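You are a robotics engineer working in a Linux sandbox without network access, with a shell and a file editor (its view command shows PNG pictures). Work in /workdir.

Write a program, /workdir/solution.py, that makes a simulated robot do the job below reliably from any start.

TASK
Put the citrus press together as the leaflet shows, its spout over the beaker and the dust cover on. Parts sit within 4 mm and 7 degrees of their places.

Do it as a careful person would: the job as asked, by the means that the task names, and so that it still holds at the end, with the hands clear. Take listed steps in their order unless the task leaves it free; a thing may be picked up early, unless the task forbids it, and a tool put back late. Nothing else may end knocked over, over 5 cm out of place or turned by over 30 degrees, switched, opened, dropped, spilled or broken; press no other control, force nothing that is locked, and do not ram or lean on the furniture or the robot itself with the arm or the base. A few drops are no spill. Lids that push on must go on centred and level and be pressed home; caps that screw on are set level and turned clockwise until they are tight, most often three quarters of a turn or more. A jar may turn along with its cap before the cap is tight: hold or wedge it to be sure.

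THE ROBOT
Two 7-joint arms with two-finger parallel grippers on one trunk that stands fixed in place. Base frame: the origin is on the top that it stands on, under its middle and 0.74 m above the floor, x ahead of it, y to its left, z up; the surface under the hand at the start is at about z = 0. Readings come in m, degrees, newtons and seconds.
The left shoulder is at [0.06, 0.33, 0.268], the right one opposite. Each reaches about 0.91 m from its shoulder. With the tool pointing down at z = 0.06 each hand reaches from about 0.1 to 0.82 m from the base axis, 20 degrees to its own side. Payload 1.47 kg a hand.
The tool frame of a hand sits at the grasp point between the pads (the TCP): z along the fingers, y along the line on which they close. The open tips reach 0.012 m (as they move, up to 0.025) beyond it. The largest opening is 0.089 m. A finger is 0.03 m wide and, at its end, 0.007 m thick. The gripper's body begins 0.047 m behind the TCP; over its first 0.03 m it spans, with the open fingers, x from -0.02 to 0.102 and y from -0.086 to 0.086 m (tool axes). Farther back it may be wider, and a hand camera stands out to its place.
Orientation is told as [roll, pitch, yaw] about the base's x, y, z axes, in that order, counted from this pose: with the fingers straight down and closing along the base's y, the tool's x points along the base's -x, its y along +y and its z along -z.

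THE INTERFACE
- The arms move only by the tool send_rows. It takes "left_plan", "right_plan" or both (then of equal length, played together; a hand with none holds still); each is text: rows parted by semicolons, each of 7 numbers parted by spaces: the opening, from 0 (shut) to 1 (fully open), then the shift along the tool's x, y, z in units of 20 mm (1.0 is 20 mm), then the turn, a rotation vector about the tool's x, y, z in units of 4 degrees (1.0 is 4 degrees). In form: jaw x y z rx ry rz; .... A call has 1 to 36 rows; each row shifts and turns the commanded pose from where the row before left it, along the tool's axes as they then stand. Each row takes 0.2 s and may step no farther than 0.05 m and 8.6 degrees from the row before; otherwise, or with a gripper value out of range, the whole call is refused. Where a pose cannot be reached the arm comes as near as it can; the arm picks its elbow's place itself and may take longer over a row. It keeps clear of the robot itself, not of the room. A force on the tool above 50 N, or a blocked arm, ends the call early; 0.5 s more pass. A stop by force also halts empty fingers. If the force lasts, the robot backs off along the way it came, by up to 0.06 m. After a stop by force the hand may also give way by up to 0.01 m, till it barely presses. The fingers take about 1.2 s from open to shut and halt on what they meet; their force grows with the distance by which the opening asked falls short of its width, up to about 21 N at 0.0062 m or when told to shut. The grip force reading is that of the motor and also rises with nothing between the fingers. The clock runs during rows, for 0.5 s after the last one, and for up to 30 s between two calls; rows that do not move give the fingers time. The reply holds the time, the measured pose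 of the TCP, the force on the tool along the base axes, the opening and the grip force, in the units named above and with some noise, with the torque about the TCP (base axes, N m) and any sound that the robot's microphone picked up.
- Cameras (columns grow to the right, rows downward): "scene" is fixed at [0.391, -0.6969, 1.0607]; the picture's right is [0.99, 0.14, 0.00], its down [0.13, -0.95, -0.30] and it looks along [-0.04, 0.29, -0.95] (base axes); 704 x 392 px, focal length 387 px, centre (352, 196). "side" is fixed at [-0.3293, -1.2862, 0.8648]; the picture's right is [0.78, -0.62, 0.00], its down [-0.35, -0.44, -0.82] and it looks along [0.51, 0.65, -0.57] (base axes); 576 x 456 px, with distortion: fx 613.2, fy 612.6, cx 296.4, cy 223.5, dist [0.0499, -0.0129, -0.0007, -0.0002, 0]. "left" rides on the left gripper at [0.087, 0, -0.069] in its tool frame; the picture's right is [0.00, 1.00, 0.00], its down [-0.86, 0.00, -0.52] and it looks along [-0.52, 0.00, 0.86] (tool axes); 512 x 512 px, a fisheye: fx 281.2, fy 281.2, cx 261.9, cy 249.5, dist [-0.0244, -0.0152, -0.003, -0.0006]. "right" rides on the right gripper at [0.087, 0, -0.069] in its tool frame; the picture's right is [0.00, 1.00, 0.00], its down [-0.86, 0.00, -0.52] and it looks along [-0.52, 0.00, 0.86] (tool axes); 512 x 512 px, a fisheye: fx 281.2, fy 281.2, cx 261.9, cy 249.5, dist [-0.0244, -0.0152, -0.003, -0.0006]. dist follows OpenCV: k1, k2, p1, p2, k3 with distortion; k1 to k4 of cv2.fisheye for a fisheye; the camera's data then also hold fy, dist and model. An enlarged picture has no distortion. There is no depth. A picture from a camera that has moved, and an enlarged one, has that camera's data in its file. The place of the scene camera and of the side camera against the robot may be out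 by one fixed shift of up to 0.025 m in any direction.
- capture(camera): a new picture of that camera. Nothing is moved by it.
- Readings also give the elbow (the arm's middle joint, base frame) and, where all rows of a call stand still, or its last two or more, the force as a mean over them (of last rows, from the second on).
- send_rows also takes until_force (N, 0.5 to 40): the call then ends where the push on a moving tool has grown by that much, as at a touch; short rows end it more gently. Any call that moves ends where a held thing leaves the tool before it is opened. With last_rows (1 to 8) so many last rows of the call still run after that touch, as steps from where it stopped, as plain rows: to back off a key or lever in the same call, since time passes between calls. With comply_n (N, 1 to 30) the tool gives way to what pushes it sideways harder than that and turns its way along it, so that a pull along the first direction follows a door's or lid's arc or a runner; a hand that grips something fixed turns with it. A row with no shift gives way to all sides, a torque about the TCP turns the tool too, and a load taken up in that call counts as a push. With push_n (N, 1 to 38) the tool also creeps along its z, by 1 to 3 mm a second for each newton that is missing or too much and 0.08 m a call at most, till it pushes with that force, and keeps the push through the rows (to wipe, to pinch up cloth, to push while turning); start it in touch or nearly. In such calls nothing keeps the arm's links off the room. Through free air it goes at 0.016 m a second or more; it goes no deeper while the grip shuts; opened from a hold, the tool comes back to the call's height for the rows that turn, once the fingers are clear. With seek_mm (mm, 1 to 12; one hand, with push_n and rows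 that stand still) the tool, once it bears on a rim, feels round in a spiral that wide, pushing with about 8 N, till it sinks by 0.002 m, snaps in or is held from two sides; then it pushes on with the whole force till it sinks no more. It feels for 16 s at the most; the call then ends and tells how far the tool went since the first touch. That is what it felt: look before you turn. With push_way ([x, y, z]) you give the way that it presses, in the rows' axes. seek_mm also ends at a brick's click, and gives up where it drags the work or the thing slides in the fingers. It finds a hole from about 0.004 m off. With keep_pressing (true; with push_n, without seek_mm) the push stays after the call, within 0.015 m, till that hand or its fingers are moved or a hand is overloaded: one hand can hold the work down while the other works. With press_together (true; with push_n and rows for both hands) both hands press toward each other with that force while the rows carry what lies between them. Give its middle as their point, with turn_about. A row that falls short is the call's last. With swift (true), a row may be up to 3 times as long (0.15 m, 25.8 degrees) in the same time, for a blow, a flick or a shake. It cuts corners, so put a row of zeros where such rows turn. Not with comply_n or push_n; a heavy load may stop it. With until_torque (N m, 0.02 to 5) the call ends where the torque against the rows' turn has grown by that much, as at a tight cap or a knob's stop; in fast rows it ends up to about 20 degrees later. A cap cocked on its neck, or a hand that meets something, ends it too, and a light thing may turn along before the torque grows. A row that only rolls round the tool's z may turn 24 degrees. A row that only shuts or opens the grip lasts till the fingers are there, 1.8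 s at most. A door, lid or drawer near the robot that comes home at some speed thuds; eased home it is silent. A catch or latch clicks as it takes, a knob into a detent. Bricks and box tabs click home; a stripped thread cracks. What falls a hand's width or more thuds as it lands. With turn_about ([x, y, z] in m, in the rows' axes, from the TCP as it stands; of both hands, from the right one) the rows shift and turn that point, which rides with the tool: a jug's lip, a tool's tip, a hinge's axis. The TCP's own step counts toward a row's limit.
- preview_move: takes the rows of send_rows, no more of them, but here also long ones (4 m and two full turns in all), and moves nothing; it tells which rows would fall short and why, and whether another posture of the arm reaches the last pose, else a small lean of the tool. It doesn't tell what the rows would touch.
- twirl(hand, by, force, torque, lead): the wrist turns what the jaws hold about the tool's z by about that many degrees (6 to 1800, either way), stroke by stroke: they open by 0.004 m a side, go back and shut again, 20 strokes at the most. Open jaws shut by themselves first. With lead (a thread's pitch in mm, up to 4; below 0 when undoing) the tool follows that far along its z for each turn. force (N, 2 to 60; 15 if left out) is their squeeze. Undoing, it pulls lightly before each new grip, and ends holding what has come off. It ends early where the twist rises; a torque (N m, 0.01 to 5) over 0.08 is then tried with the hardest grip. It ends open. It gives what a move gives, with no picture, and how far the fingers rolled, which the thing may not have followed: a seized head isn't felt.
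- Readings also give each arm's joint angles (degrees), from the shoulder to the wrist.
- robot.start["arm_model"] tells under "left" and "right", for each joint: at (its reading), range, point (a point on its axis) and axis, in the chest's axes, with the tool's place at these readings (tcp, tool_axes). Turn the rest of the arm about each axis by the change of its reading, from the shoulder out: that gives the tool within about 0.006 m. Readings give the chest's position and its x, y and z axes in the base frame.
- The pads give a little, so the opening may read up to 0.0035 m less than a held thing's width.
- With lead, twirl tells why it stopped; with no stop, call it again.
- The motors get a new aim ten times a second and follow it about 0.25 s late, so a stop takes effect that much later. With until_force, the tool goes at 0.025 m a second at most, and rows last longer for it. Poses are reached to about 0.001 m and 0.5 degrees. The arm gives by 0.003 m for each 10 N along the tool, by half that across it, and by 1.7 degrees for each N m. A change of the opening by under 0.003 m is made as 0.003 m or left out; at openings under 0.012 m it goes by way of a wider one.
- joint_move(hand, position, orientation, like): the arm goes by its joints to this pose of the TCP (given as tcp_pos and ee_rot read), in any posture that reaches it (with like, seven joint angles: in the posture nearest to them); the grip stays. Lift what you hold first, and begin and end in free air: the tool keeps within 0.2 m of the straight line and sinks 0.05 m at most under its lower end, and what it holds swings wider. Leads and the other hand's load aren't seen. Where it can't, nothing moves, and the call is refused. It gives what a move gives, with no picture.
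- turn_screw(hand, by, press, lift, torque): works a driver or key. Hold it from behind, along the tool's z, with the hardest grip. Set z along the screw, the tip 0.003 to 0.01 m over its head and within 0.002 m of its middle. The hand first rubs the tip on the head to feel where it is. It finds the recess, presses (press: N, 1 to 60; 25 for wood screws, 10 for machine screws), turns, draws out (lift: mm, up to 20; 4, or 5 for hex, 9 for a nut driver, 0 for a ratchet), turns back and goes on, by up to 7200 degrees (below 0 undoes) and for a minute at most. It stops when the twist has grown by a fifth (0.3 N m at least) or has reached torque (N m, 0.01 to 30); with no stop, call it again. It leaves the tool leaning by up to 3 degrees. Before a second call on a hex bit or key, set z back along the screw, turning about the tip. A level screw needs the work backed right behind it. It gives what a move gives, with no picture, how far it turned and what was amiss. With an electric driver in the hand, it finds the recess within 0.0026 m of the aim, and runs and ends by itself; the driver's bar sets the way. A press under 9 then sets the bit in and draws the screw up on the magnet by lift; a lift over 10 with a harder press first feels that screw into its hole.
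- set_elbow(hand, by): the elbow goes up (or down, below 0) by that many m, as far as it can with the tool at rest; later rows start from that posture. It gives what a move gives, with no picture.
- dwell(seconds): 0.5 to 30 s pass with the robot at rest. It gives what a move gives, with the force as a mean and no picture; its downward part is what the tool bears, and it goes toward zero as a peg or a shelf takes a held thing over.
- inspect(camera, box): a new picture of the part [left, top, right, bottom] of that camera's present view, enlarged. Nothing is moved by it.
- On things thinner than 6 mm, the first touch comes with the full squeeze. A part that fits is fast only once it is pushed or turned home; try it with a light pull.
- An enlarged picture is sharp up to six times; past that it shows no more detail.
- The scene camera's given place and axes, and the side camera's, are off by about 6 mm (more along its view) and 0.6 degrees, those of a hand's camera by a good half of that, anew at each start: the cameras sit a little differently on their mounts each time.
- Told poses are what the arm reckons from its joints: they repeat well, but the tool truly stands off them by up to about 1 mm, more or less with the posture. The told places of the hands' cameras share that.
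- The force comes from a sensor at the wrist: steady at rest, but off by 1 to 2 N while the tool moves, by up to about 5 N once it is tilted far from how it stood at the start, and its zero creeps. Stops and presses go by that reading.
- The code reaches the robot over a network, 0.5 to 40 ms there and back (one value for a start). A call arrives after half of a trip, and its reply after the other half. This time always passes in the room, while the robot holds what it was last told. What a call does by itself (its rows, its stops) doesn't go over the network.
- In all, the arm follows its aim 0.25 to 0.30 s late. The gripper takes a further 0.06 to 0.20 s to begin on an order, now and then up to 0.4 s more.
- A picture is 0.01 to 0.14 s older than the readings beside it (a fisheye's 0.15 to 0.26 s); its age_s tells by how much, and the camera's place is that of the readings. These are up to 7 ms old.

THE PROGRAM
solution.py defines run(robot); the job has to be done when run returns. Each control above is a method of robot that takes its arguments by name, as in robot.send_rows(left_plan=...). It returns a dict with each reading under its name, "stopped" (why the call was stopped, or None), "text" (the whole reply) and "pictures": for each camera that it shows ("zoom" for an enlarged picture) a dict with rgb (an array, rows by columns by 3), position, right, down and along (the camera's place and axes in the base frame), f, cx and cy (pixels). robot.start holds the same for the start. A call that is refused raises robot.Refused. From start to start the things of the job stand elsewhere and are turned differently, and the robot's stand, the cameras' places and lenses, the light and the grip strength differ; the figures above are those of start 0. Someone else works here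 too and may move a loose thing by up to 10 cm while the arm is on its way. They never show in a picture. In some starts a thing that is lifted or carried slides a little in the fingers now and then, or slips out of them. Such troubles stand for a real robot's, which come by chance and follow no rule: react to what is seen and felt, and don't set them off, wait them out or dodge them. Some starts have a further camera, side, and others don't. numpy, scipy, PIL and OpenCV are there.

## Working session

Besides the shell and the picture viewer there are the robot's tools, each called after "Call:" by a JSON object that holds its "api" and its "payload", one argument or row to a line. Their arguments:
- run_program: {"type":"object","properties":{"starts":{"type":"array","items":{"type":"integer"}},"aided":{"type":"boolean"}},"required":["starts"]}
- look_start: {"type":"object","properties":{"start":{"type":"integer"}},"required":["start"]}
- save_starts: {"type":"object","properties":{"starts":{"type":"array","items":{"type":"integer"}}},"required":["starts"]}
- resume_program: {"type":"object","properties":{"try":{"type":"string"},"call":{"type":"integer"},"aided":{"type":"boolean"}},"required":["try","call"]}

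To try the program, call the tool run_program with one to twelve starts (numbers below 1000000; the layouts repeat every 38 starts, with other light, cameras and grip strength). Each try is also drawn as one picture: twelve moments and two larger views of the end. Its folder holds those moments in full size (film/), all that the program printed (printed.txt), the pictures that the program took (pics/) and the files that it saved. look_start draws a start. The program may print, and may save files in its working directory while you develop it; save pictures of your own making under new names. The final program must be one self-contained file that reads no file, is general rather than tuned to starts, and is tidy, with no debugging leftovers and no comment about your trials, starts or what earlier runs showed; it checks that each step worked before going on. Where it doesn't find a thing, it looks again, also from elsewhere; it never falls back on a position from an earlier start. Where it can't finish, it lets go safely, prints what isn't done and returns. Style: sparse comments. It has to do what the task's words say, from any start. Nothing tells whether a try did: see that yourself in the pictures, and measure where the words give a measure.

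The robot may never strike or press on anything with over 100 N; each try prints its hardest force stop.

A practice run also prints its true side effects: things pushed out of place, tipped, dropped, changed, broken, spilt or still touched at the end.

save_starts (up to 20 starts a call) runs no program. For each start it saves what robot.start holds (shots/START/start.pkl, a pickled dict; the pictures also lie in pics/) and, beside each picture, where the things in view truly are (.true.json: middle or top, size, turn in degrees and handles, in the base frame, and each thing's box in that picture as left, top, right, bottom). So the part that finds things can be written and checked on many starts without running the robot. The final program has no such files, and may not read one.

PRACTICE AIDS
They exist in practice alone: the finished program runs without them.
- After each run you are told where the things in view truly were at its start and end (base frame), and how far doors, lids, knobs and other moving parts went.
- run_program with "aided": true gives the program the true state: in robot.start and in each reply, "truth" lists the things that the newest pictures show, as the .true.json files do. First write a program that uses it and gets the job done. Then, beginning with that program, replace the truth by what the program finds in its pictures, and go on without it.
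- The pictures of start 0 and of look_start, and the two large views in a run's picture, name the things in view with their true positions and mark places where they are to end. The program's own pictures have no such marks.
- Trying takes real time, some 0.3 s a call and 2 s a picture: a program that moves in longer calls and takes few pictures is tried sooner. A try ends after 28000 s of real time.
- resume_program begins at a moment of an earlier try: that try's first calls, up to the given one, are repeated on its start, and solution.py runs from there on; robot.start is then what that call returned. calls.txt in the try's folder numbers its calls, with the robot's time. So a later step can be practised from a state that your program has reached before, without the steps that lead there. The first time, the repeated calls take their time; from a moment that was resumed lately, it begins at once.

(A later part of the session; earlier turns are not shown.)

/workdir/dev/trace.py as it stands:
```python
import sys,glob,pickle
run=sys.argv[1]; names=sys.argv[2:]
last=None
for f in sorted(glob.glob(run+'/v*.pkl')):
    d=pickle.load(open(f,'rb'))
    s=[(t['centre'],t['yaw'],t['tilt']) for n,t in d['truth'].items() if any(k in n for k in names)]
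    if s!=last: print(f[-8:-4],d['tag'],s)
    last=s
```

```bash
cd /workdir && python3 dev/sum.py runs/021_* | grep -v "   after\|NOT SEATED\|heard\|left the tool\|track\|spots\|  fallen" | cut -c1-170
```

```text
== runs/021_start77 [623 1092s] DO
   [57 104s] NOTE SABOTAGE dish 11 21
   [58 109s] MISHAP the dish slipped out of the fingers TRUE [0.299, 0.11, 0.022] z[0.012, 0.031] tilt 0 yaw -43.0
   [95 179s] LOCATED dish 0.72 at [299. 110.  21.] z11.3..30.5 tilt 0 TRUE [0.299, 0.11, 0.022] z[0.012, 0.031] tilt 0 yaw -43.0
   [231 395s] NOTE SABOTAGE strainer 8 20
   [232 400s] MISHAP the strainer slipped out of the fingers TRUE [0.342, 0.204, 0.015] z[0.0, 0.03] tilt 0 yaw -141.0
   [269 460s] LOCATED strainer 0.57 at [343. 204.  15.] z0.0..30.0 tilt 0 TRUE [0.342, 0.204, 0.015] z[0.0, 0.03] tilt 0 yaw -141.0
   [289 494s] load strainer 0.62/0.53 width 5.6 (-0.6 0.4 -3.1|0.0 0.0 0.0) ERR[0.4 -0.3 0.6]
   [312 534s] NOTE SABOTAGE paddle 3 17
   [313 537s] MISHAP the paddle slipped out of the fingers TRUE [0.38, -0.253, 0.116] z[0.11, 0.122] tilt 0 yaw -173.0
   [350 598s] LOCATED paddle 0.64 at [ 485. -282.    6.] z0.0..12.0 tilt 0 TRUE [0.38, -0.253, 0.116] z[0.11, 0.122] tilt 0 yaw -173.0
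   [435 746s] NOTE SABOTAGE large cone 7 17
   [436 750s] MISHAP the large cone slipped out of the fingers TRUE [0.319, 0.033, 0.021] z[-0.023, 0.064] tilt 130 yaw -5.0
   [471 803s] LOCATED large cone 0.70 at [320.  33.  20.] z-0.7..57.0 tilt 129 TRUE [0.319, 0.033, 0.021] z[-0.023, 0.064] tilt 129 yaw -5.0
   [471 803s] WAY large cone 8.5 left -153.0 57 [ 0.24 -0.09]
   [480 838s] look large cone 0.29/1.00 (-0.0 -1.2 -0.0|-15.6 0.5 -12.5) ERR[4.1 -17.1 57.7 tilt129]
   [480 838s] MISHAP the large cone is not where it was TRUE [0.319, 0.033, 0.021] z[-0.023, 0.064] tilt 129 yaw -5.0
   [514 892s] LOCATED large cone 0.61 at [319.  33.  20.] z-0.1..57.5 tilt 128 TRUE [0.319, 0.033, 0.021] z[-0.023, 0.064] tilt 129 yaw -5.0
   [514 892s] WAY large cone 9.7 right 152.0 57 [ 0.24 -0.09]
   [532 940s] load large cone 0.64/0.70 width 56.0 (0.5 0.1 0.2|0.0 0.0 -0.0) ERR[2.7 -18.8 59.6 tilt128]
   [536 948s] WAY large cone 5.2 right 85 57 [ 0.3  -0.15]
   [554 978s] load large cone 0.63/0.68 width 55.2 (-0.3 0.2 0.7|0.0 0.0 -0.0) ERR[2.5 -13.4 19.8 tilt33]
   [580 1026s] load large cone 0.51/0.57 width 55.2 (-0.1 0.1 -5.5|-0.0 0.0 0.0) ERR[0.4 0.1 0.0]
  BAD dish 0.6, beake 1.4, spind 0.3/0°, bowl 0.1/-1°, strai 1.2, paddl 0.3/-1° t180!!, small 0.3/0°, large 0.3, cover 0.9
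== runs/021_start79 [1052 1969s] D
   [50 94s] look dish 0.04/1.00 (1.4 2.0 0.0|0.0 0.0 0.0) ERR[61.3 23.0 0.0]
   [50 94s] MISHAP the dish is not where it was TRUE [0.107, 0.135, 0.01] z[0.0, 0.019] tilt 0 yaw -25.0
   [103 185s] LOCATED dish 0.70 at [106. 135.  10.] z0.0..19.0 tilt 0 TRUE [0.107, 0.135, 0.01] z[0.0, 0.019] tilt 0 yaw -25.0
   [121 221s] NOTE SABOTAGE dish 21 33
   [122 227s] MISHAP the dish slipped out of the fingers TRUE [0.283, 0.082, 0.018] z[-0.003, 0.038] tilt 15 yaw 113.0
   [157 295s] LOCATED dish 0.69 at [282.  82.  17.] z-1.0..34.7 tilt 14 TRUE [0.283, 0.082, 0.018] z[-0.003, 0.038] tilt 15 yaw 113.0
   [157 295s] WAY dish 3.4 left 0 70 [0.32 0.18]
   [222 407s] NOTE SABOTAGE beaker 18 22
   [223 413s] MISHAP the beaker slipped out of the fingers TRUE [0.322, 0.04, 0.043] z[0.01, 0.076] tilt 0 yaw -13.0
   [258 482s] LOCATED beaker 0.48 at [321.  40.  44.] z11.0..77.4 tilt 0 TRUE [0.322, 0.04, 0.043] z[0.01, 0.076] tilt 0 yaw -13.0
   [301 561s] NOTE SABOTAGE spindle 5 17
   [302 565s] MISHAP the spindle slipped out of the fingers TRUE [0.498, -0.215, 0.009] z[0.0, 0.018] tilt 90 yaw -39.0
   [352 675s] LOCATED spindle 0.48 at [ 499. -216.    9.] z-0.3..18.0 tilt 91 TRUE [0.498, -0.215, 0.009] z[0.0, 0.018] tilt 90 yaw -39.0
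   [352 675s] WAY spindle 6.8 right -45 18 [0.28 0.14]
   [370 710s] load spindle 0.69/0.51 width 18.0 (0.4 0.2 0.7|-0.0 0.0 0.0) ERR[1.7 1.0 1.0 y7.8 tilt5]
   [397 751s] pushed spindle {} short 0.1 [-2.7 -3.2  9.2] ERR[0.3 -0.2 0.1 y-0.2] 
   [419 786s] NOTE SABOTAGE bowl 6 23
   [420 791s] MISHAP the bowl slipped out of the fingers TRUE [0.47, 0.168, 0.023] z[0.0, 0.045] tilt 0 yaw -15.0
   [457 857s] LOCATED bowl 0.62 at [469. 168.  24.] z3.0..45.0 tilt 0 TRUE [0.47, 0.168, 0.023] z[0.0, 0.045] tilt 0 yaw -15.0
   [483 923s] pushed bowl {} short 2.4 [0.4 3.7 7.5] ERR[-0.7 1.3 4.4 y0.3 tilt3] 
   [485 941s] pushed bowl {'seek_mm': 3} short 1.2 [-3.   1.1  7.5] ERR[-0.7 1.8 3.2 y3.0 tilt3] 
   [489 946s] SEATED bowl 0.27/0.37/0.65 (-1.8 1.4 0.0|0.0 0.0 3.4) (2.0 -1.3 2.7|-3.1 -0.8 0.7) ERR[0.1 1.4 1.0 y-0.8 tilt3] REL[-0.4 1.3 94.0 y4 t3]
   [489 946s] MISHAP the bowl does not sit on its seat TRUE [0.405, 0.029, 0.121] z[0.094, 0.148] tilt 3 yaw -94.0
   [523 1004s] LOCATED bowl 0.53 at [406.  29. 123.] z103.2..146.0 tilt 3 TRUE [0.405, 0.029, 0.121] z[0.094, 0.148] tilt 3 yaw -94.0
   [569 1107s] NOTE SABOTAGE strainer 7 20
   [570 1111s] MISHAP the strainer slipped out of the fingers TRUE [0.335, 0.144, 0.015] z[0.0, 0.03] tilt 0 yaw 13.0
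   [605 1171s] LOCATED strainer 0.58 at [335. 144.  15.] z0.0..30.0 tilt 0 TRUE [0.335, 0.144, 0.015] z[0.0, 0.03] tilt 0 yaw 13.0
   [650 1244s] load paddle 0.73/0.73 width 25.5 (0.0 -0.4 -2.6|-0.0 0.0 -10.0) ERR[0.1 0.4 -0.1 y0.6]
   [671 1278s] NOTE SABOTAGE small cone 20 30
   [672 1285s] MISHAP the small cone slipped out of the fingers TRUE [0.287, -0.053, 0.015] z[-0.023, 0.054] tilt 115 yaw 112.0
   [707 1339s] LOCATED small cone 0.53 at [287. -54.  14.] z-2.0..44.1 tilt 115 TRUE [0.287, -0.053, 0.015] z[-0.023, 0.054] tilt 115 yaw 112.0
   [707 1339s] WAY small cone 7.6 right 115.0 48 [ 0.19 -0.01]
   [725 1392s] load small cone 0.72/0.69 width 47.3 (0.4 0.1 -0.1|0.0 0.0 0.0) ERR[-10.7 -12.9 46.7 tilt115]
   [729 1401s] WAY small cone 4.7 right 85 48 [0.38 0.18]
   [747 1433s] load small cone 0.67/0.64 width 47.3 (0.8 0.3 -0.5|0.0 0.0 -0.0) ERR[-10.4 -2.3 18.7 tilt35]
   [799 1521s] NOTE SABOTAGE large cone 18 20
   [800 1528s] MISHAP the large cone slipped out of the fingers TRUE [0.142, 0.38, 0.02] z[-0.022, 0.063] tilt 126 yaw -93.0
   [837 1585s] LOCATED large cone 0.58 at [141. 378.  19.] z-1.1..56.5 tilt 127 TRUE [0.142, 0.38, 0.02] z[-0.022, 0.063] tilt 126 yaw -93.0
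   [837 1585s] WAY large cone 9.7 left -151.0 57 [0.44 0.25]
   [855 1629s] load large cone 0.54/0.77 width 55.7 (-2.5 -0.5 -1.2|-0.7 21.7 -1.7) ERR[12.9 2.6 60.7 tilt151]
   [859 1638s] WAY large cone 4.7 right -75 57 [0.32 0.22]
   [878 1676s] MISHAP the large cone slipped out of the fingers TRUE [0.452, 0.183, 0.024] z[0.0, 0.048] tilt 0 yaw -48.0
   [935 1775s] LOCATED large cone 0.54 at [452. 183.  21.] z-3.6..44.6 tilt 0 TRUE [0.452, 0.183, 0.024] z[0.0, 0.048] tilt 0 yaw -48.0
   [935 1775s] MISHAP no hand can take the large cone TRUE [0.452, 0.183, 0.024] z[0.0, 0.048] tilt 0 yaw -48.0
   [989 1870s] LOCATED large cone 0.52 at [452. 183.  24.] z0.0..48.0 tilt 0 TRUE [0.452, 0.183, 0.024] z[0.0, 0.048] tilt 0 yaw -48.0
   [1052 1969s] review beaker [0.49 0.35] (2.0 0.4 0.0|0.0 0.0 0.0) REL[2.8 -103.2 10.0 y-77 t0]
  ok dish 0.9, beake 3.0, spind 0.6/0°, bowl 0.2/0°, strai 2.0, paddl 0.6/-1°, small 0.6/0°, large 0.6, cover 0.6
== runs/021_start81 [455 1008s] FA
   [57 99s] NOTE SABOTAGE dish 4 24
   [58 103s] MISHAP the dish slipped out of the fingers TRUE [0.169, 0.078, 0.119] z[0.11, 0.129] tilt 0 yaw 178.0
   [95 170s] LOCATED dish 0.67 at [134. 155.   9.] z-2.6..20.1 tilt 177 TRUE [0.169, 0.078, 0.119] z[0.11, 0.129] tilt 0 yaw 178.0
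   [95 170s] MISHAP no hand can take the dish TRUE [0.169, 0.078, 0.119] z[0.11, 0.129] tilt 0 yaw 178.0
   [131 245s] LOCATED dish 0.62 at [134. 155.   8.] z-2.6..18.5 tilt 178 TRUE [0.169, 0.078, 0.119] z[0.11, 0.129] tilt 0 yaw 178.0
   [131 245s] MISHAP no hand can take the dish TRUE [0.169, 0.078, 0.119] z[0.11, 0.129] tilt 0 yaw 178.0
   [185 367s] LOCATED dish 0.62 at [134. 156.   8.] z-2.7..18.4 tilt 178 TRUE [0.169, 0.078, 0.119] z[0.11, 0.129] tilt 0 yaw 178.0
   [185 367s] MISHAP no hand can take the dish TRUE [0.169, 0.078, 0.119] z[0.11, 0.129] tilt 0 yaw 178.0
   [239 495s] LOCATED dish 0.61 at [133. 156.   8.] z-2.5..18.2 tilt 179 TRUE [0.169, 0.078, 0.119] z[0.11, 0.129] tilt 0 yaw 178.0
   [239 495s] MISHAP no hand can take the dish TRUE [0.169, 0.078, 0.119] z[0.11, 0.129] tilt 0 yaw 178.0
   [293 624s] LOCATED dish 0.67 at [134. 155.   9.] z-2.3..19.7 tilt 177 TRUE [0.169, 0.078, 0.119] z[0.11, 0.129] tilt 0 yaw 178.0
   [293 624s] MISHAP no hand can take the dish TRUE [0.169, 0.078, 0.119] z[0.11, 0.129] tilt 0 yaw 178.0
   [347 752s] LOCATED dish 0.58 at [134. 156.   8.] z-2.4..19.1 tilt 178 TRUE [0.169, 0.078, 0.119] z[0.11, 0.129] tilt 0 yaw 178.0
   [347 752s] MISHAP no hand can take the dish TRUE [0.169, 0.078, 0.119] z[0.11, 0.129] tilt 0 yaw 178.0
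   [401 881s] LOCATED dish 0.61 at [134. 156.   8.] z-2.3..18.7 tilt 178 TRUE [0.169, 0.078, 0.119] z[0.11, 0.129] tilt 0 yaw 178.0
   [401 881s] MISHAP no hand can take the dish TRUE [0.169, 0.078, 0.119] z[0.11, 0.129] tilt 0 yaw 178.0
   [455 1008s] LOCATED dish 0.67 at [134. 155.   9.] z-2.3..19.9 tilt 177 TRUE [0.169, 0.078, 0.119] z[0.11, 0.129] tilt 0 yaw 178.0
   [455 1008s] MISHAP no hand can take the dish TRUE [0.169, 0.078, 0.119] z[0.11, 0.129] tilt 0 yaw 178.0
   [455 1008s] FAILED no hand can take the dish
== runs/021_start83 [1360 2888s] F
   [82 141s] NOTE SABOTAGE beaker 11 25
   [83 146s] MISHAP the beaker slipped out of the fingers TRUE [0.479, -0.054, 0.028] z[-0.012, 0.069] tilt 90 yaw 141.0
   [120 214s] LOCATED beaker 0.54 at [481. -53.  28.] z-0.6..57.4 tilt 89 TRUE [0.479, -0.054, 0.028] z[-0.012, 0.069] tilt 90 yaw 141.0
   [120 214s] WAY beaker 11.5 right 89.0 57 [ 0.28 -0.07]
   [131 256s] MISHAP the fingers met something beside the beaker TRUE [0.479, -0.054, 0.028] z[-0.012, 0.069] tilt 90 yaw 141.0
   [167 326s] LOCATED beaker 0.56 at [480. -53.  28.] z-0.5..57.4 tilt 89 TRUE [0.479, -0.054, 0.028] z[-0.012, 0.069] tilt 90 yaw 141.0
   [167 326s] WAY beaker 11.6 left 89.0 57 [ 0.27 -0.13]
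   [199 400s] MISHAP the fingers met something beside the beaker TRUE [0.479, -0.054, 0.028] z[-0.012, 0.069] tilt 90 yaw 141.0
   [253 523s] LOCATED beaker 0.58 at [481. -53.  29.] z-0.0..58.0 tilt 89 TRUE [0.479, -0.054, 0.028] z[-0.012, 0.069] tilt 90 yaw 141.0
   [253 523s] WAY beaker 12.0 left -89.0 57 [ 0.29 -0.19]
   [271 577s] load beaker 0.54/0.52 width 56.4 (0.1 0.2 -0.3|0.0 -0.0 0.0) ERR[12.4 -29.8 41.0 tilt88]
   [275 586s] WAY beaker 4.2 left -55 57 [ 0.3  -0.04]
   [293 618s] load beaker 0.63/0.73 width 55.4 (1.0 -0.0 0.7|0.0 -0.0 -0.0) ERR[-1.0 -5.2 9.7 tilt11]
   [338 686s] NOTE SABOTAGE spindle 11 17
   [339 690s] MISHAP the spindle slipped out of the fingers TRUE [0.449, 0.019, 0.122] z[0.095, 0.148] tilt 0 yaw 166.0
   [374 754s] LOCATED spindle 0.55 at [449.  19. 121.] z94.9..147.9 tilt 0 TRUE [0.449, 0.019, 0.122] z[0.095, 0.148] tilt 0 yaw 166.0
   [397 809s] pushed spindle {} short 8.4 [-2.9 -2.6  8.2] ERR[-0.3 0.4 -0.6 y0.1] 
      [399 t=812.4] send_rows STOP stopped in row 4 (right hand): it sank and bears again, or is held from two sides; the commanded pose is now the measured one
   [399 812s] pushed spindle {'seek_mm': 3} short -0.2 [-0.2 -0.6  0.2] ERR[-0.3 1.3 -0.2 y0.1 tilt1] 
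   [445 883s] NOTE SABOTAGE strainer 16 21
   [446 889s] MISHAP the strainer slipped out of the fingers TRUE [0.28, -0.007, 0.018] z[-0.001, 0.037] tilt 3 yaw -17.0
   [481 947s] LOCATED strainer 0.58 at [281.  -8.  15.] z0.0..30.0 tilt 0 TRUE [0.281, -0.008, 0.015] z[0.0, 0.03] tilt 0 yaw -19.0
   [515 1005s] look paddle 0.09/0.16 (-5.9 2.9 0.0|0.0 0.0 -7.8) ERR[-48.7 31.7 0.0 y-7.5]
   [515 1005s] MISHAP the paddle is not where it was TRUE [0.266, -0.278, 0.006] z[0.0, 0.012] tilt 0 yaw 158.0
   [549 1062s] LOCATED paddle 0.64 at [ 266. -278.    6.] z0.0..12.0 tilt 0 TRUE [0.266, -0.278, 0.006] z[0.0, 0.012] tilt 0 yaw 158.0
   [590 1147s] NOTE SABOTAGE small cone 1 17
   [591 1151s] MISHAP the small cone slipped out of the fingers TRUE [0.25, 0.127, 0.019] z[0.0, 0.038] tilt 0 yaw 121.0
   [626 1208s] LOCATED small cone 0.56 at [250. 127.  19.] z0.0..38.0 tilt 0 TRUE [0.25, 0.127, 0.019] z[0.0, 0.038] tilt 0 yaw 121.0
   [667 1273s] NOTE SABOTAGE large cone 14 21
   [668 1280s] MISHAP the large cone slipped out of the fingers TRUE [0.319, 0.066, 0.021] z[-0.018, 0.059] tilt 129 yaw -154.0
   [703 1335s] LOCATED large cone 0.61 at [320.  65.  20.] z-0.6..57.0 tilt 129 TRUE [0.319, 0.066, 0.021] z[-0.018, 0.059] tilt 129 yaw -154.0
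   [703 1335s] WAY large cone 7.7 left -129.0 57 [ 0.28 -0.04]
   [723 1386s] load large cone 0.80/0.75 width 57.1 (-0.3 -0.5 0.6|0.0 0.0 -0.0) ERR[0.3 -18.6 53.1 tilt129]
   [727 1394s] WAY large cone 4.7 right 85 57 [0.26 0.1 ]
   [747 1435s] load large cone 0.67/0.64 width 55.1 (-0.7 0.1 1.1|0.0 -0.0 0.0) ERR[-4.8 -11.2 20.4 tilt33]
   [792 1501s] NOTE SABOTAGE cover 12 14
   [793 1506s] MISHAP the cover slipped out of the fingers TRUE [0.226, -0.111, 0.042] z[-0.035, 0.119] tilt 146 yaw -50.0
   [826 1558s] MISHAP the cover was not found TRUE [0.218, -0.079, 0.042] z[-0.036, 0.12] tilt 146 yaw -41.0
   [873 1689s] MISHAP the cover was not found TRUE [0.218, -0.079, 0.042] z[-0.036, 0.12] tilt 146 yaw -41.0
   [955 1903s] LOCATED cover 0.21 at [509.  65. 125.] z55.8..185.0 tilt 77 TRUE [0.218, -0.079, 0.042] z[-0.036, 0.12] tilt 146 yaw -41.0
   [955 1903s] MISHAP no hand can take the cover TRUE [0.218, -0.079, 0.042] z[-0.036, 0.12] tilt 146 yaw -41.0
   [1022 2068s] MISHAP the cover was not found TRUE [0.218, -0.079, 0.042] z[-0.036, 0.12] tilt 146 yaw -41.0
   [1087 2235s] LOCATED cover 0.25 at [311.  80. 261.] z216.2..318.5 tilt 165 TRUE [0.218, -0.079, 0.042] z[-0.036, 0.12] tilt 146 yaw -41.0
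   [1087 2235s] MISHAP no hand can take the cover TRUE [0.218, -0.079, 0.042] z[-0.036, 0.12] tilt 146 yaw -41.0
   [1176 2488s] LOCATED cover 0.31 at [218. -79.  42.] z-0.3..111.8 tilt 147 TRUE [0.218, -0.079, 0.042] z[-0.036, 0.12] tilt 146 yaw -41.0
   [1176 2488s] MISHAP no hand can take the cover TRUE [0.218, -0.079, 0.042] z[-0.036, 0.12] tilt 146 yaw -41.0
   [1269 2685s] LOCATED cover 0.31 at [218. -80.  42.] z-0.1..112.0 tilt 146 TRUE [0.218, -0.079, 0.042] z[-0.036, 0.12] tilt 146 yaw -41.0
   [1269 2685s] MISHAP no hand can take the cover TRUE [0.218, -0.079, 0.042] z[-0.036, 0.12] tilt 146 yaw -41.0
   [1360 2888s] LOCATED cover 0.29 at [218. -80.  42.] z-0.2..111.9 tilt 147 TRUE [0.218, -0.079, 0.042] z[-0.036, 0.12] tilt 146 yaw -41.0
   [1360 2888s] MISHAP no hand can take the cover TRUE [0.218, -0.079, 0.042] z[-0.036, 0.12] tilt 146 yaw -41.0
   [1360 2888s] FAILED no hand can take the cover
```

```bash
cd /workdir && for r in 021_start79 020_start52 020_start55; do echo $r; grep "load bowl\|touch bowl\|pushed bowl\|SEATED bowl\|WAY bowl" runs/$r/log.txt | cut -c1-150; done; grep -h "touch bowl" runs/019_*/log.txt runs/018_*/log.txt | cut -c1-120; python3 dev/trace.py runs/021_start77 paddle | tail; cat dev/pk2png.py
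```

```text
021_start79
[401 756s] WAY bowl 0.2 left 0 29 False
[457 857s] NOT SEATED bowl (-164.3 28.0 -95.0|0.0 0.0 83.2) REL[-164.7 29.7 0.0 y83 t0]
[457 857s] WAY bowl 0.6 left 0 29 False
[477 908s] load bowl 0.61/0.68 width 28.8 (0.7 0.2 -0.0|0.0 -0.0 0.1) ERR[0.2 0.6 -0.1 y-0.0]
[479 918s] touch bowl True short 5.4 [-0.1  0.2  0.4] ERR[-0.2 1.7 0.4 y-0.1]
[481 921s] touch bowl True short 2.5 [-0.1  0.1  1.1] ERR[-0.8 1.4 4.5 y-0.4 tilt3]
[483 923s] pushed bowl {} short 2.4 [0.4 3.7 7.5] ERR[-0.7 1.3 4.4 y0.3 tilt3] 
[485 941s] pushed bowl {'seek_mm': 3} short 1.2 [-3.   1.1  7.5] ERR[-0.7 1.8 3.2 y3.0 tilt3] 
[489 946s] SEATED bowl 0.27/0.37/0.65 (-1.8 1.4 0.0|0.0 0.0 3.4) (2.0 -1.3 2.7|-3.1 -0.8 0.7) ERR[0.1 1.4 1.0 y-0.8 tilt3] REL[-0.4 1.3 94.0 y4 t3]
[523 1004s] NOT SEATED bowl (-0.4 0.9 2.6|-3.1 -0.7 3.8) REL[-0.4 1.3 94.0 y4 t3]
[523 1004s] WAY bowl 2.0 left 0 29 False
[545 1064s] load bowl 0.61/0.64 width 28.8 (0.3 0.1 -0.4|-0.0 0.0 0.0) ERR[-0.1 0.2 0.1 y0.0]
[548 1075s] touch bowl True short -0.2 [-0.7  0.6  0.2] ERR[-0.7 0.6 -0.2 y0.0]
[551 1078s] SEATED bowl 0.63/0.53/0.64 (0.3 0.1 0.0|0.0 0.0 0.3) (0.1 -0.0 -0.0|-0.1 -0.2 -0.0) ERR[-0.9 0.6 0.0 y0.2] REL[0.2 1.4 95.0 y1 t0]
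020_start52
[136 230s] WAY bowl 0.4 right 0 29 False
[155 257s] load bowl 0.68/0.71 width 28.0 (-0.6 -0.2 -0.5|-0.0 -0.0 -0.0) ERR[-0.6 -0.1 -0.1 y-0.2]
[157 267s] touch bowl True short 5.2 [-0.8 -1.   0.4] ERR[-1.1 -1.0 0.2 y-0.1]
[159 270s] touch bowl True short 4.9 [-0.4 -0.4 -0.8] ERR[-0.9 -0.8 0.9 y-0.5 tilt1]
[161 273s] touch bowl True short 6.1 [-1.1 -0.7  0.5] ERR[-0.1 -0.2 2.1 y-1.0 tilt1]
[163 276s] touch bowl True short 4.5 [-0.7 -0.9  0.5] ERR[-1.2 -0.2 1.5 y-1.5 tilt1]
[165 279s] touch bowl True short 4.5 [-1.5  0.1 -0.1] ERR[-0.5 0.2 0.5 y-6.2]
[167 282s] touch bowl True short 4.4 [-1.1 -0.6  0.3] ERR[-1.0 -0.1 1.4 y-6.3 tilt1]
[168 283s] pushed bowl {} short 4.1 [-2.7 -0.9  6. ] ERR[-0.9 0.6 1.1 y-6.4 tilt1] 
[170 296s] pushed bowl {'seek_mm': 3} short 2.3 [ 0.1 -0.2  0.8] ERR[-1.4 -0.0 3.3 y-7.2 tilt3] 
[175 304s] load bowl 0.62/0.71 width 26.8 (-1.2 -0.6 0.9|-2.1 2.9 7.7) ERR[-1.5 1.9 4.1 y0.4 tilt3]
[178 317s] touch bowl True short -0.3 [-0.9 -0.7  0.4] ERR[-1.2 0.4 -0.3 y0.4]
[181 321s] SEATED bowl 0.62/0.57/0.62 (0.1 0.5 0.0|0.0 0.0 -0.6) (-0.3 -0.0 0.4|0.0 0.3 0.0) ERR[-0.9 0.3 0.0 y0.0] REL[0.3 1.1 95.0 y-1 t0]
020_start55
[179 310s] WAY bowl 0.3 left 0 29 False
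[198 338s] load bowl 0.72/0.78 width 27.9 (0.4 0.0 0.1|-0.0 0.0 -0.1) ERR[-0.3 1.4 0.1 y0.1]
[200 347s] touch bowl True short 5.3 [ 0.2 -0.2  0.5] ERR[-0.8 1.1 0.3 y0.2]
[202 350s] touch bowl True short 5.3 [ 0.3 -0.1  0.3] ERR[-0.4 1.2 1.3 y0.4]
[204 353s] touch bowl True short 4.1 [ 0.  -0.1 -0.9] ERR[-1.2 -0.3 5.1 y6.5 tilt3]
[206 356s] touch bowl True short 4.0 [0.1 0.  0.5] ERR[-1.4 0.3 5.0 y7.0 tilt3]
[208 359s] touch bowl True short 3.9 [-0.3  0.  -0.7] ERR[-0.8 0.4 4.9 y6.6 tilt3]
[210 362s] touch bowl True short 5.6 [ 0.  -0.2 -1.4] ERR[-1.7 -0.2 3.6 y6.5 tilt3]
[211 363s] pushed bowl {} short 3.5 [-1.4  2.4  5.9] ERR[-1.2 -0.2 4.5 y6.6 tilt3] 
[213 381s] pushed bowl {'seek_mm': 3} short 2.1 [-1.3 -1.   4.7] ERR[-0.7 0.4 4.1 y6.3 tilt4] 
[218 389s] load bowl 0.67/0.78 width 26.7 (0.1 -0.1 1.2|-2.1 -2.2 -7.1) ERR[-1.6 0.3 4.6 y-0.5 tilt3]
[220 403s] touch bowl True short 5.1 [-0.8  0.3  0.1] ERR[-0.5 1.1 1.1 y0.2]
[222 406s] touch bowl True short 5.5 [ 0.1 -0.4  0.1] ERR[-0.2 0.8 0.5 y0.1]
[224 409s] touch bowl True short 0.2 [ 0.  -0.4  0.7] ERR[-0.6 0.8 0.2 y-0.4]
[228 414s] SEATED bowl 0.71/0.58/0.72 (0.4 0.1 0.0|0.0 0.0 -1.9) (0.0 -0.0 0.1|0.0 0.0 -0.0) ERR[-0.3 1.6 0.0 y0.5] REL[1.5 -0.0 95.0 y-2 t0]
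[229 429s] touch bowl True short 0.0 [-0.9  0.4  0.3] ERR[1.2 0.6 0.0 y-0.2]
[161 298s] touch bowl True short 0.5 [-0.5  0.5  0.4] ERR[1.1 0.7 0.5 y-0.0]
[199 340s] touch bowl True short -0.3 [-0.8  0.   0.2] ERR[-0.6 1.3 -0.3 y0.1]
[207 350s] touch bowl True short -0.2 [-0.1 -0.2  0.7] ERR[0.1 -0.9 -0.2 y-0.9]
[136 229s] touch bowl True short 5.8 [ 0.4 -0.1  0.2] ERR[-0.8 1.2 0.8 y0.1 tilt1]
[138 232s] touch bowl True short 6.1 [0.3 0.2 0.5] ERR[-0.1 1.2 2.1 y0.1 tilt1]
[140 234s] touch bowl True short 5.4 [-0.3  0.1 -0.1] ERR[-0.5 0.8 1.4 y-0.4 tilt1]
[142 237s] touch bowl True short 5.6 [0.6 0.2 0.2] ERR[-0.9 1.3 1.6 y-0.2 tilt1]
[144 240s] touch bowl True short 5.9 [ 0.   0.1 -0.2] ERR[-1.2 1.7 0.9 y0.4 tilt1]
[146 244s] touch bowl True short 0.7 [-0.2 -0.2  0.4] ERR[-0.1 0.7 1.7 y0.0 tilt1]
[134 233s] touch bowl True short 5.5 [-0.4 -0.8 -0.1] ERR[0.7 -0.6 0.5 y-0.0]
[136 235s] touch bowl True short 5.8 [-0.4 -0.4  0.1] ERR[0.7 -0.2 0.8 y-0.0]
[138 238s] touch bowl True short 5.4 [-0.4 -0.4  0.1] ERR[0.2 -0.5 0.4 y-0.1]
[140 241s] touch bowl True short 5.4 [-0.5 -0.6  0. ] ERR[0.8 -0.7 1.4 y-0.4 tilt1]
[142 244s] touch bowl True short 5.5 [-0.5 -0.9 -0.1] ERR[0.1 -0.8 1.5 y-0.9 tilt1]
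[144 248s] touch bowl True short 0.8 [-0.4 -0.3 -1.6] ERR[0.9 -0.5 0.8 y-1.2]
[154 255s] touch bowl True short -0.0 [-0.4  0.7  0.4] ERR[-0.9 -0.6 -0.0 y0.1]
[222 418s] touch bowl True short -0.1 [ 0.7 -0.5  0.2] ERR[-0.6 -0.9 -0.1 y-0.3]
[200 358s] touch bowl True short 5.2 [-0.3 -0.5 -0.1] ERR[-0.1 1.5 0.2 y-0.5]
[202 361s] touch bowl True short -0.1 [-0.5 -0.5  0. ] ERR[0.1 1.0 -0.1 y-0.4]
[139 224s] touch bowl True short -0.1 [-0.2 -0.2  0.2] ERR[0.3 -1.1 -0.1 y0.3]
0007 survey [([0.38, -0.254, 0.006], -173.0, 0)]
0309 ref paddle [([0.38, -0.253, 0.006], -173.0, 0)]
0320 survey [([0.38, -0.253, 0.116], -173.0, 0)]
0363 ref paddle [([0.485, -0.281, 0.006], -104.0, 180)]
0368 seat paddle [([0.423, 0.036, 0.213], -95.0, 180)]
0370 load paddle [([0.428, 0.096, 0.18], -96.0, 180)]
0375 seated paddle [([0.428, 0.095, 0.14], -95.0, 180)]
0419 seated small cone [([0.428, 0.095, 0.14], -96.0, 180)]
0585 seated large cone [([0.428, 0.095, 0.14], -97.0, 180)]
import sys,pickle,glob,cv2,numpy as np
def load(f):
    d=pickle.load(open(f,'rb')); p=d['pic']; p['rgb']=cv2.imdecode(p['png'],1); return d
if __name__=='__main__':
    out,cols,size=sys.argv[1],int(sys.argv[2]),int(sys.argv[3]); ims=[]
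    for f in sys.argv[4:]:
        d=load(f); im=d['pic']['rgb']; k=size/max(im.shape[:2]); im=cv2.resize(im,None,fx=k,fy=k,interpolation=cv2.INTER_AREA); c=np.zeros((size,size,3),np.uint8); c[:im.shape[0],:im.shape[1]]=im
        cv2.putText(c,f.split('/')[-1][:-4]+' '+str(d['cam'])+' '+d['tag'],(3,12),0,0.45,(255,255,0),1); ims.append(c)
    while len(ims)%cols: ims.append(ims[0]*0)
    cv2.imwrite(out,np.vstack([np.hstack(ims[i:i+cols]) for i in range(0,len(ims),cols)])[...,::-1])
```

```bash
cd /workdir && ls runs/021_start77/v03[0-7]*.pkl | tr '\n' ' '; python3 dev/pk2png.py tmp/m.png 3 420 runs/021_start77/v0305.pkl runs/021_start77/v0309.pkl $(ls runs/021_start77/v03[5-7]*.pkl | tail -6 | sed -n '2,3p;6p') $(ls runs/021_start83/v11[67]*.pkl | tail -1)
```

```text
runs/021_start77/v0303.pkl runs/021_start77/v0305.pkl runs/021_start77/v0309.pkl runs/021_start77/v0320.pkl runs/021_start77/v0323.pkl runs/021_start77/v0326.pkl runs/021_start77/v0331.pkl runs/021_start77/v0334.pkl runs/021_start77/v0337.pkl runs/021_start77/v0344.pkl runs/021_start77/v0347.pkl runs/021_start77/v0350.pkl runs/021_start77/v0357.pkl runs/021_start77/v0359.pkl runs/021_start77/v0363.pkl runs/021_start77/v0368.pkl runs/021_start77/v0370.pkl runs/021_start77/v0375.pkl 
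```

View /workdir/tmp/m.png

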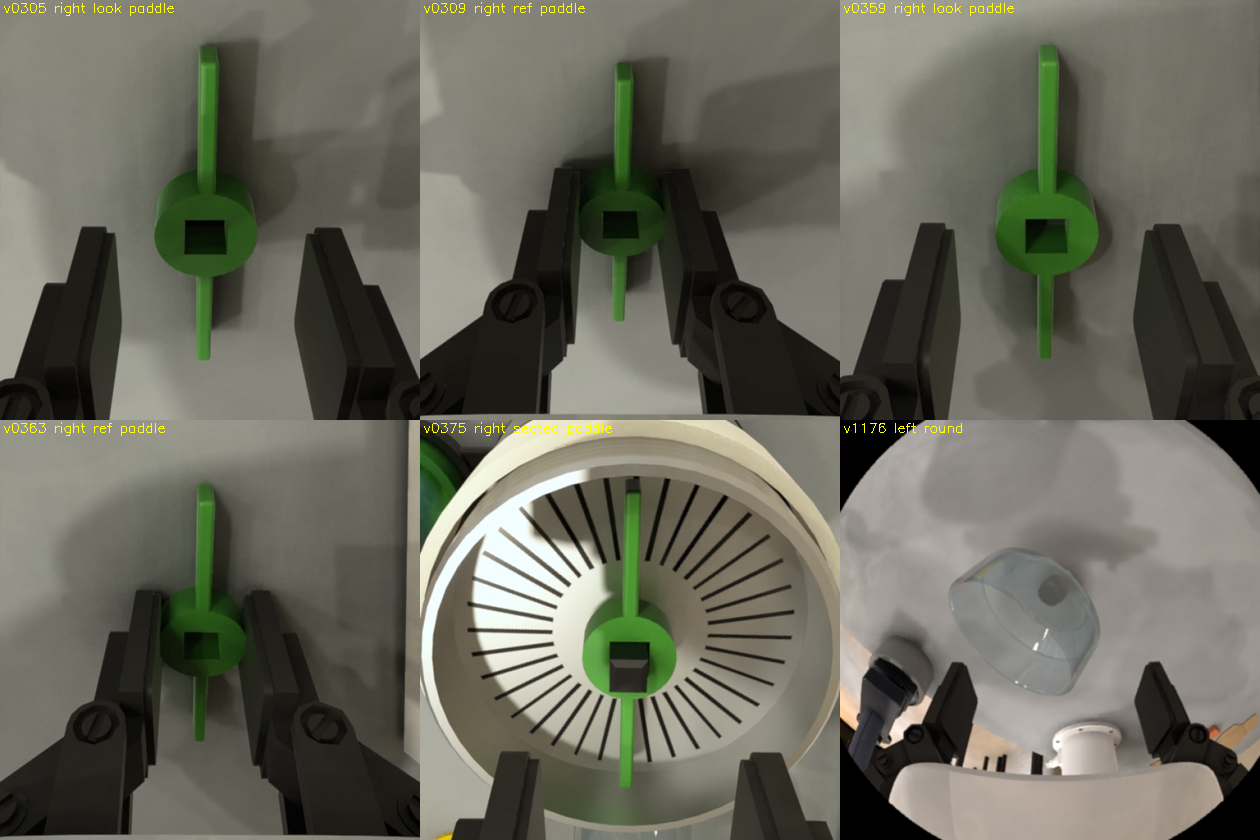

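```bash
cd /workdir; ls; ls dev src runs; cat dev/build.sh; wc -l src/*; cat dev/hook.py
```

```text
__pycache__
dev
pics
runs
shots
solution.py
src
start0
tmp
dev:
acc.py
build.sh
data.py
e1.py
e10.py
e11.py
e2.py
e3.py
e4.py
e5.py
e6.py
e7.py
e8.py
e9.py
fake.py
fake2.py
hook.py
lay.py
lib0.py
measure.py
mont.py
pk2png.py
probe_reach.py
shapes0.py
sum.py
t_cal.py
t_detect.py
t_easel.py
t_plan.py
t_tray.py
trace.py
unproj.py

runs:
002_start0
003_start0
004_start12
005_start18
006_start9
007_start0
007_start5
008_start38
008_start39
008_start40
008_start41
008_start42
008_start43
008_start44
008_start45
008_start46
008_start47
009_start4
010_start5
011_start4
012_start4
012_start6
013_start4
013_start6
014_start13
015_start0
015_start11
015_start13
015_start16
015_start2
015_start5
015_start7
015_start8
016_start0
016_start11
016_start13
016_start16
016_start4
016_start6
017_start0
018_start11
018_start13
019_start39
019_start40
019_start41
019_start43
019_start45
019_start46
019_start47
019_start48
020_start38
020_start42
020_start50
020_start52
020_start53
020_start55
020_start56
020_start57
021_start77
021_start79
021_start81
021_start83

src:
10_geom.py
20_parts.py
30_vision.py
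40_arm.py
45_plan.py
50_job.py
#!/bin/bash
# usage: build.sh [sabotage rate] [parts]
cd /workdir; (cat src/10_geom.py src/20_parts.py src/30_vision.py src/40_arm.py src/45_plan.py; echo; echo "SAB_RATE=${1:-0}; SAB_PARTS='${2:-dish beaker spindle bowl strainer paddle small cone large cone cover}'"; cat dev/hook.py src/5*.py) > solution.py; python -m py_compile solution.py && python -m pyflakes solution.py 2>/dev/null; wc -l solution.py
  328 src/10_geom.py
  143 src/20_parts.py
  387 src/30_vision.py
  193 src/40_arm.py
  261 src/45_plan.py
  570 src/50_job.py
 1882 total

import pickle as _pk, os as _os, time as _time
_N={'citrus press base':'base','drip dish':'dish','juice beaker':'beaker','drive spindle':'spindle','spouted juice bowl':'bowl','pulp strainer':'strainer','pulp paddle':'paddle','small reamer cone':'small cone','large reamer cone':'large cone','dust cover':'cover'}
_S=None
def log(*a):
    with open('log.txt','a') as f: print(*a,file=f)
class Spy:
    def __init__(s,robot,keep=True):
        s._r=robot; s.start=robot.start; s.Refused=robot.Refused; s.truth={t['name']:t for t in robot.start.get('truth',[])}; s.n=0; s.last=robot.start; s.keep=keep; s.tag=''
    def __getattr__(s,name):
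        f=getattr(s._r,name)
        def g(**kw):
            if name=='send_rows' and SABOTAGE: kw=sabotage(kw)
            try: r=f(**kw)
            except s.Refused as e:
                s.n+=1; log('   [%d] %s REFUSED %s'%(s.n,name,str(e)[:200])); raise
            s.n+=1
            for t in r.get('truth',[]):
                o=s.truth.get(t['name'])
                if o and t['name'] in _N and 'centre' in t and _os.environ.get('X') and norm(np.array(o['centre'])-t['centre'])>0.004: log('   [%d] truth moved'%s.n,t['name'],o['centre'],t['centre'])
                s.truth[t['name']]=t
            if 'left_tcp_pos' in r: s.last=r
            if name=='preview_move' and 'every row is in reach' not in r['text']: log('   [%d] preview'%s.n,r['text'][:260].replace('\n',' '))
            if r.get('pictures') and s.keep:
                for k,p in r['pictures'].items():
                    q=dict(p); q['png']=cv2.imencode('.png',p['rgb'])[1]; del q['rgb']
                    _pk.dump(dict(pic=q,cam=kw.get('camera'),truth=dict(s.truth),tag=s.tag,reading={a:b for a,b in s.last.items() if a.startswith(('left_','right_'))}),open('v%04d.pkl'%s.n,'wb'))
            if r.get('stopped') and not ('until_force' in kw and 'left the tool' not in r['stopped'] ): log('   [%d t=%s] %s STOP %s'%(s.n,r.get('t'),name,r['stopped'][:150]))
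            if 'heard' in r: log('   [%d] heard'%s.n,r['heard'])
            return r
        return g
def spy(robot):
    global _S
    np.set_printoptions(precision=2,suppress=True,linewidth=200)
    _S=Spy(robot); return _S
def tag(t): _S.tag=t
def note(*a): log('[%d %.0fs]'%(_S.n,_S.last['t']),*a)
def show(T,U=None):
    if U is not None: return '(%.1f %.1f %.1f|%.1f %.1f %.1f)'%(*((U[:3,3]-T[:3,3])/MM),*Rotation.from_matrix(U[:3,:3]@T[:3,:3].T).as_rotvec(degrees=True))
    return '(%.1f %.1f %.1f|%.1f %.1f %.1f)'%(*(T[:3,3]/MM),*Rotation.from_matrix(T[:3,:3]).as_rotvec(degrees=True))
def _true(name):
    for n,t in _S.truth.items():
        if _N.get(n)==name: return frame(*t['centre'][:2],t['foot_top_z'][0],t['yaw'])@frame(0,{'base':.04,'bowl':.019}.get(name,0)),t
    return None,None
def err(name,T):
    U,t=_true(name)
    if U is None: return ''
    per={'base':360,'bowl':360,'paddle':180,'spindle':90}.get(name)
    return 'ERR[%.1f %.1f %.1f%s%s]'%(*((T[:3,3]-U[:3,3])/MM),' y%.1f'%wrap(yaw_of(T)-yaw_of(U),per) if per else '',' tilt%d'%t['tilt'] if t['tilt'] else '')
def rel(name):
    U,t=_true(name); B,_=_true('base')
    if U is None or B is None: return ''
    D=inv(B)@U
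    return 'REL[%.1f %.1f %.1f y%.0f t%d]'%(*(D[:3,3]/MM),yaw_of(D),t['tilt'])
def state(name):
    U,t=_true(name)
    return '' if t is None else 'TRUE %s z%s tilt %s yaw %s'%(t['centre'],t['foot_top_z'],t['tilt'],t['yaw'])

SABOTAGE=SAB_RATE
_J=None; _DROPS={}; _RNG=np.random.default_rng()
def watch(job):
    global _J
    _J=job
def sabotage(kw):
    load=_J and _J.load
    if not load or len(kw)>1 or load.lost() or getattr(load,'spared',False) or _DROPS.get(load.name,0)>=1: return kw
    (key,plan),=kw.items(); rows=[r.split() for r in plan.split(';')]
    if len(rows)<12 or load.pose[2,3]>0.135: return kw
    load.spared=True
    if _RNG.random()>SABOTAGE or load.name not in SAB_PARTS: return kw
    _DROPS[load.name]=1
    k=int(_RNG.integers(1,len(rows)-1)); rows=rows[:min(k+3,33)]
    for r in rows[min(k,30):]: r[0]='%.3f'%min(1,(load.width+0.012)/FULL_OPENING)
    rows+=[[rows[-1][0]]+['0']*6]*1+[['0']*7]*2
    note('NOTE SABOTAGE',load.name,k,len(plan.split(';')))
    return {key:'; '.join(' '.join(r) for r in rows)}
def pose_note(name,T):
    U,t=_true(name); P=apply(T,SHAPES[name].points); c=apply(T,SHAPES[name].middle)
    return 'at %s z%.1f..%.1f tilt %.0f'%((c*1e3).round(),P[:,2].min()*1e3,P[:,2].max()*1e3,tilt_of(T))+(' '+state(name) if t else '')
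```

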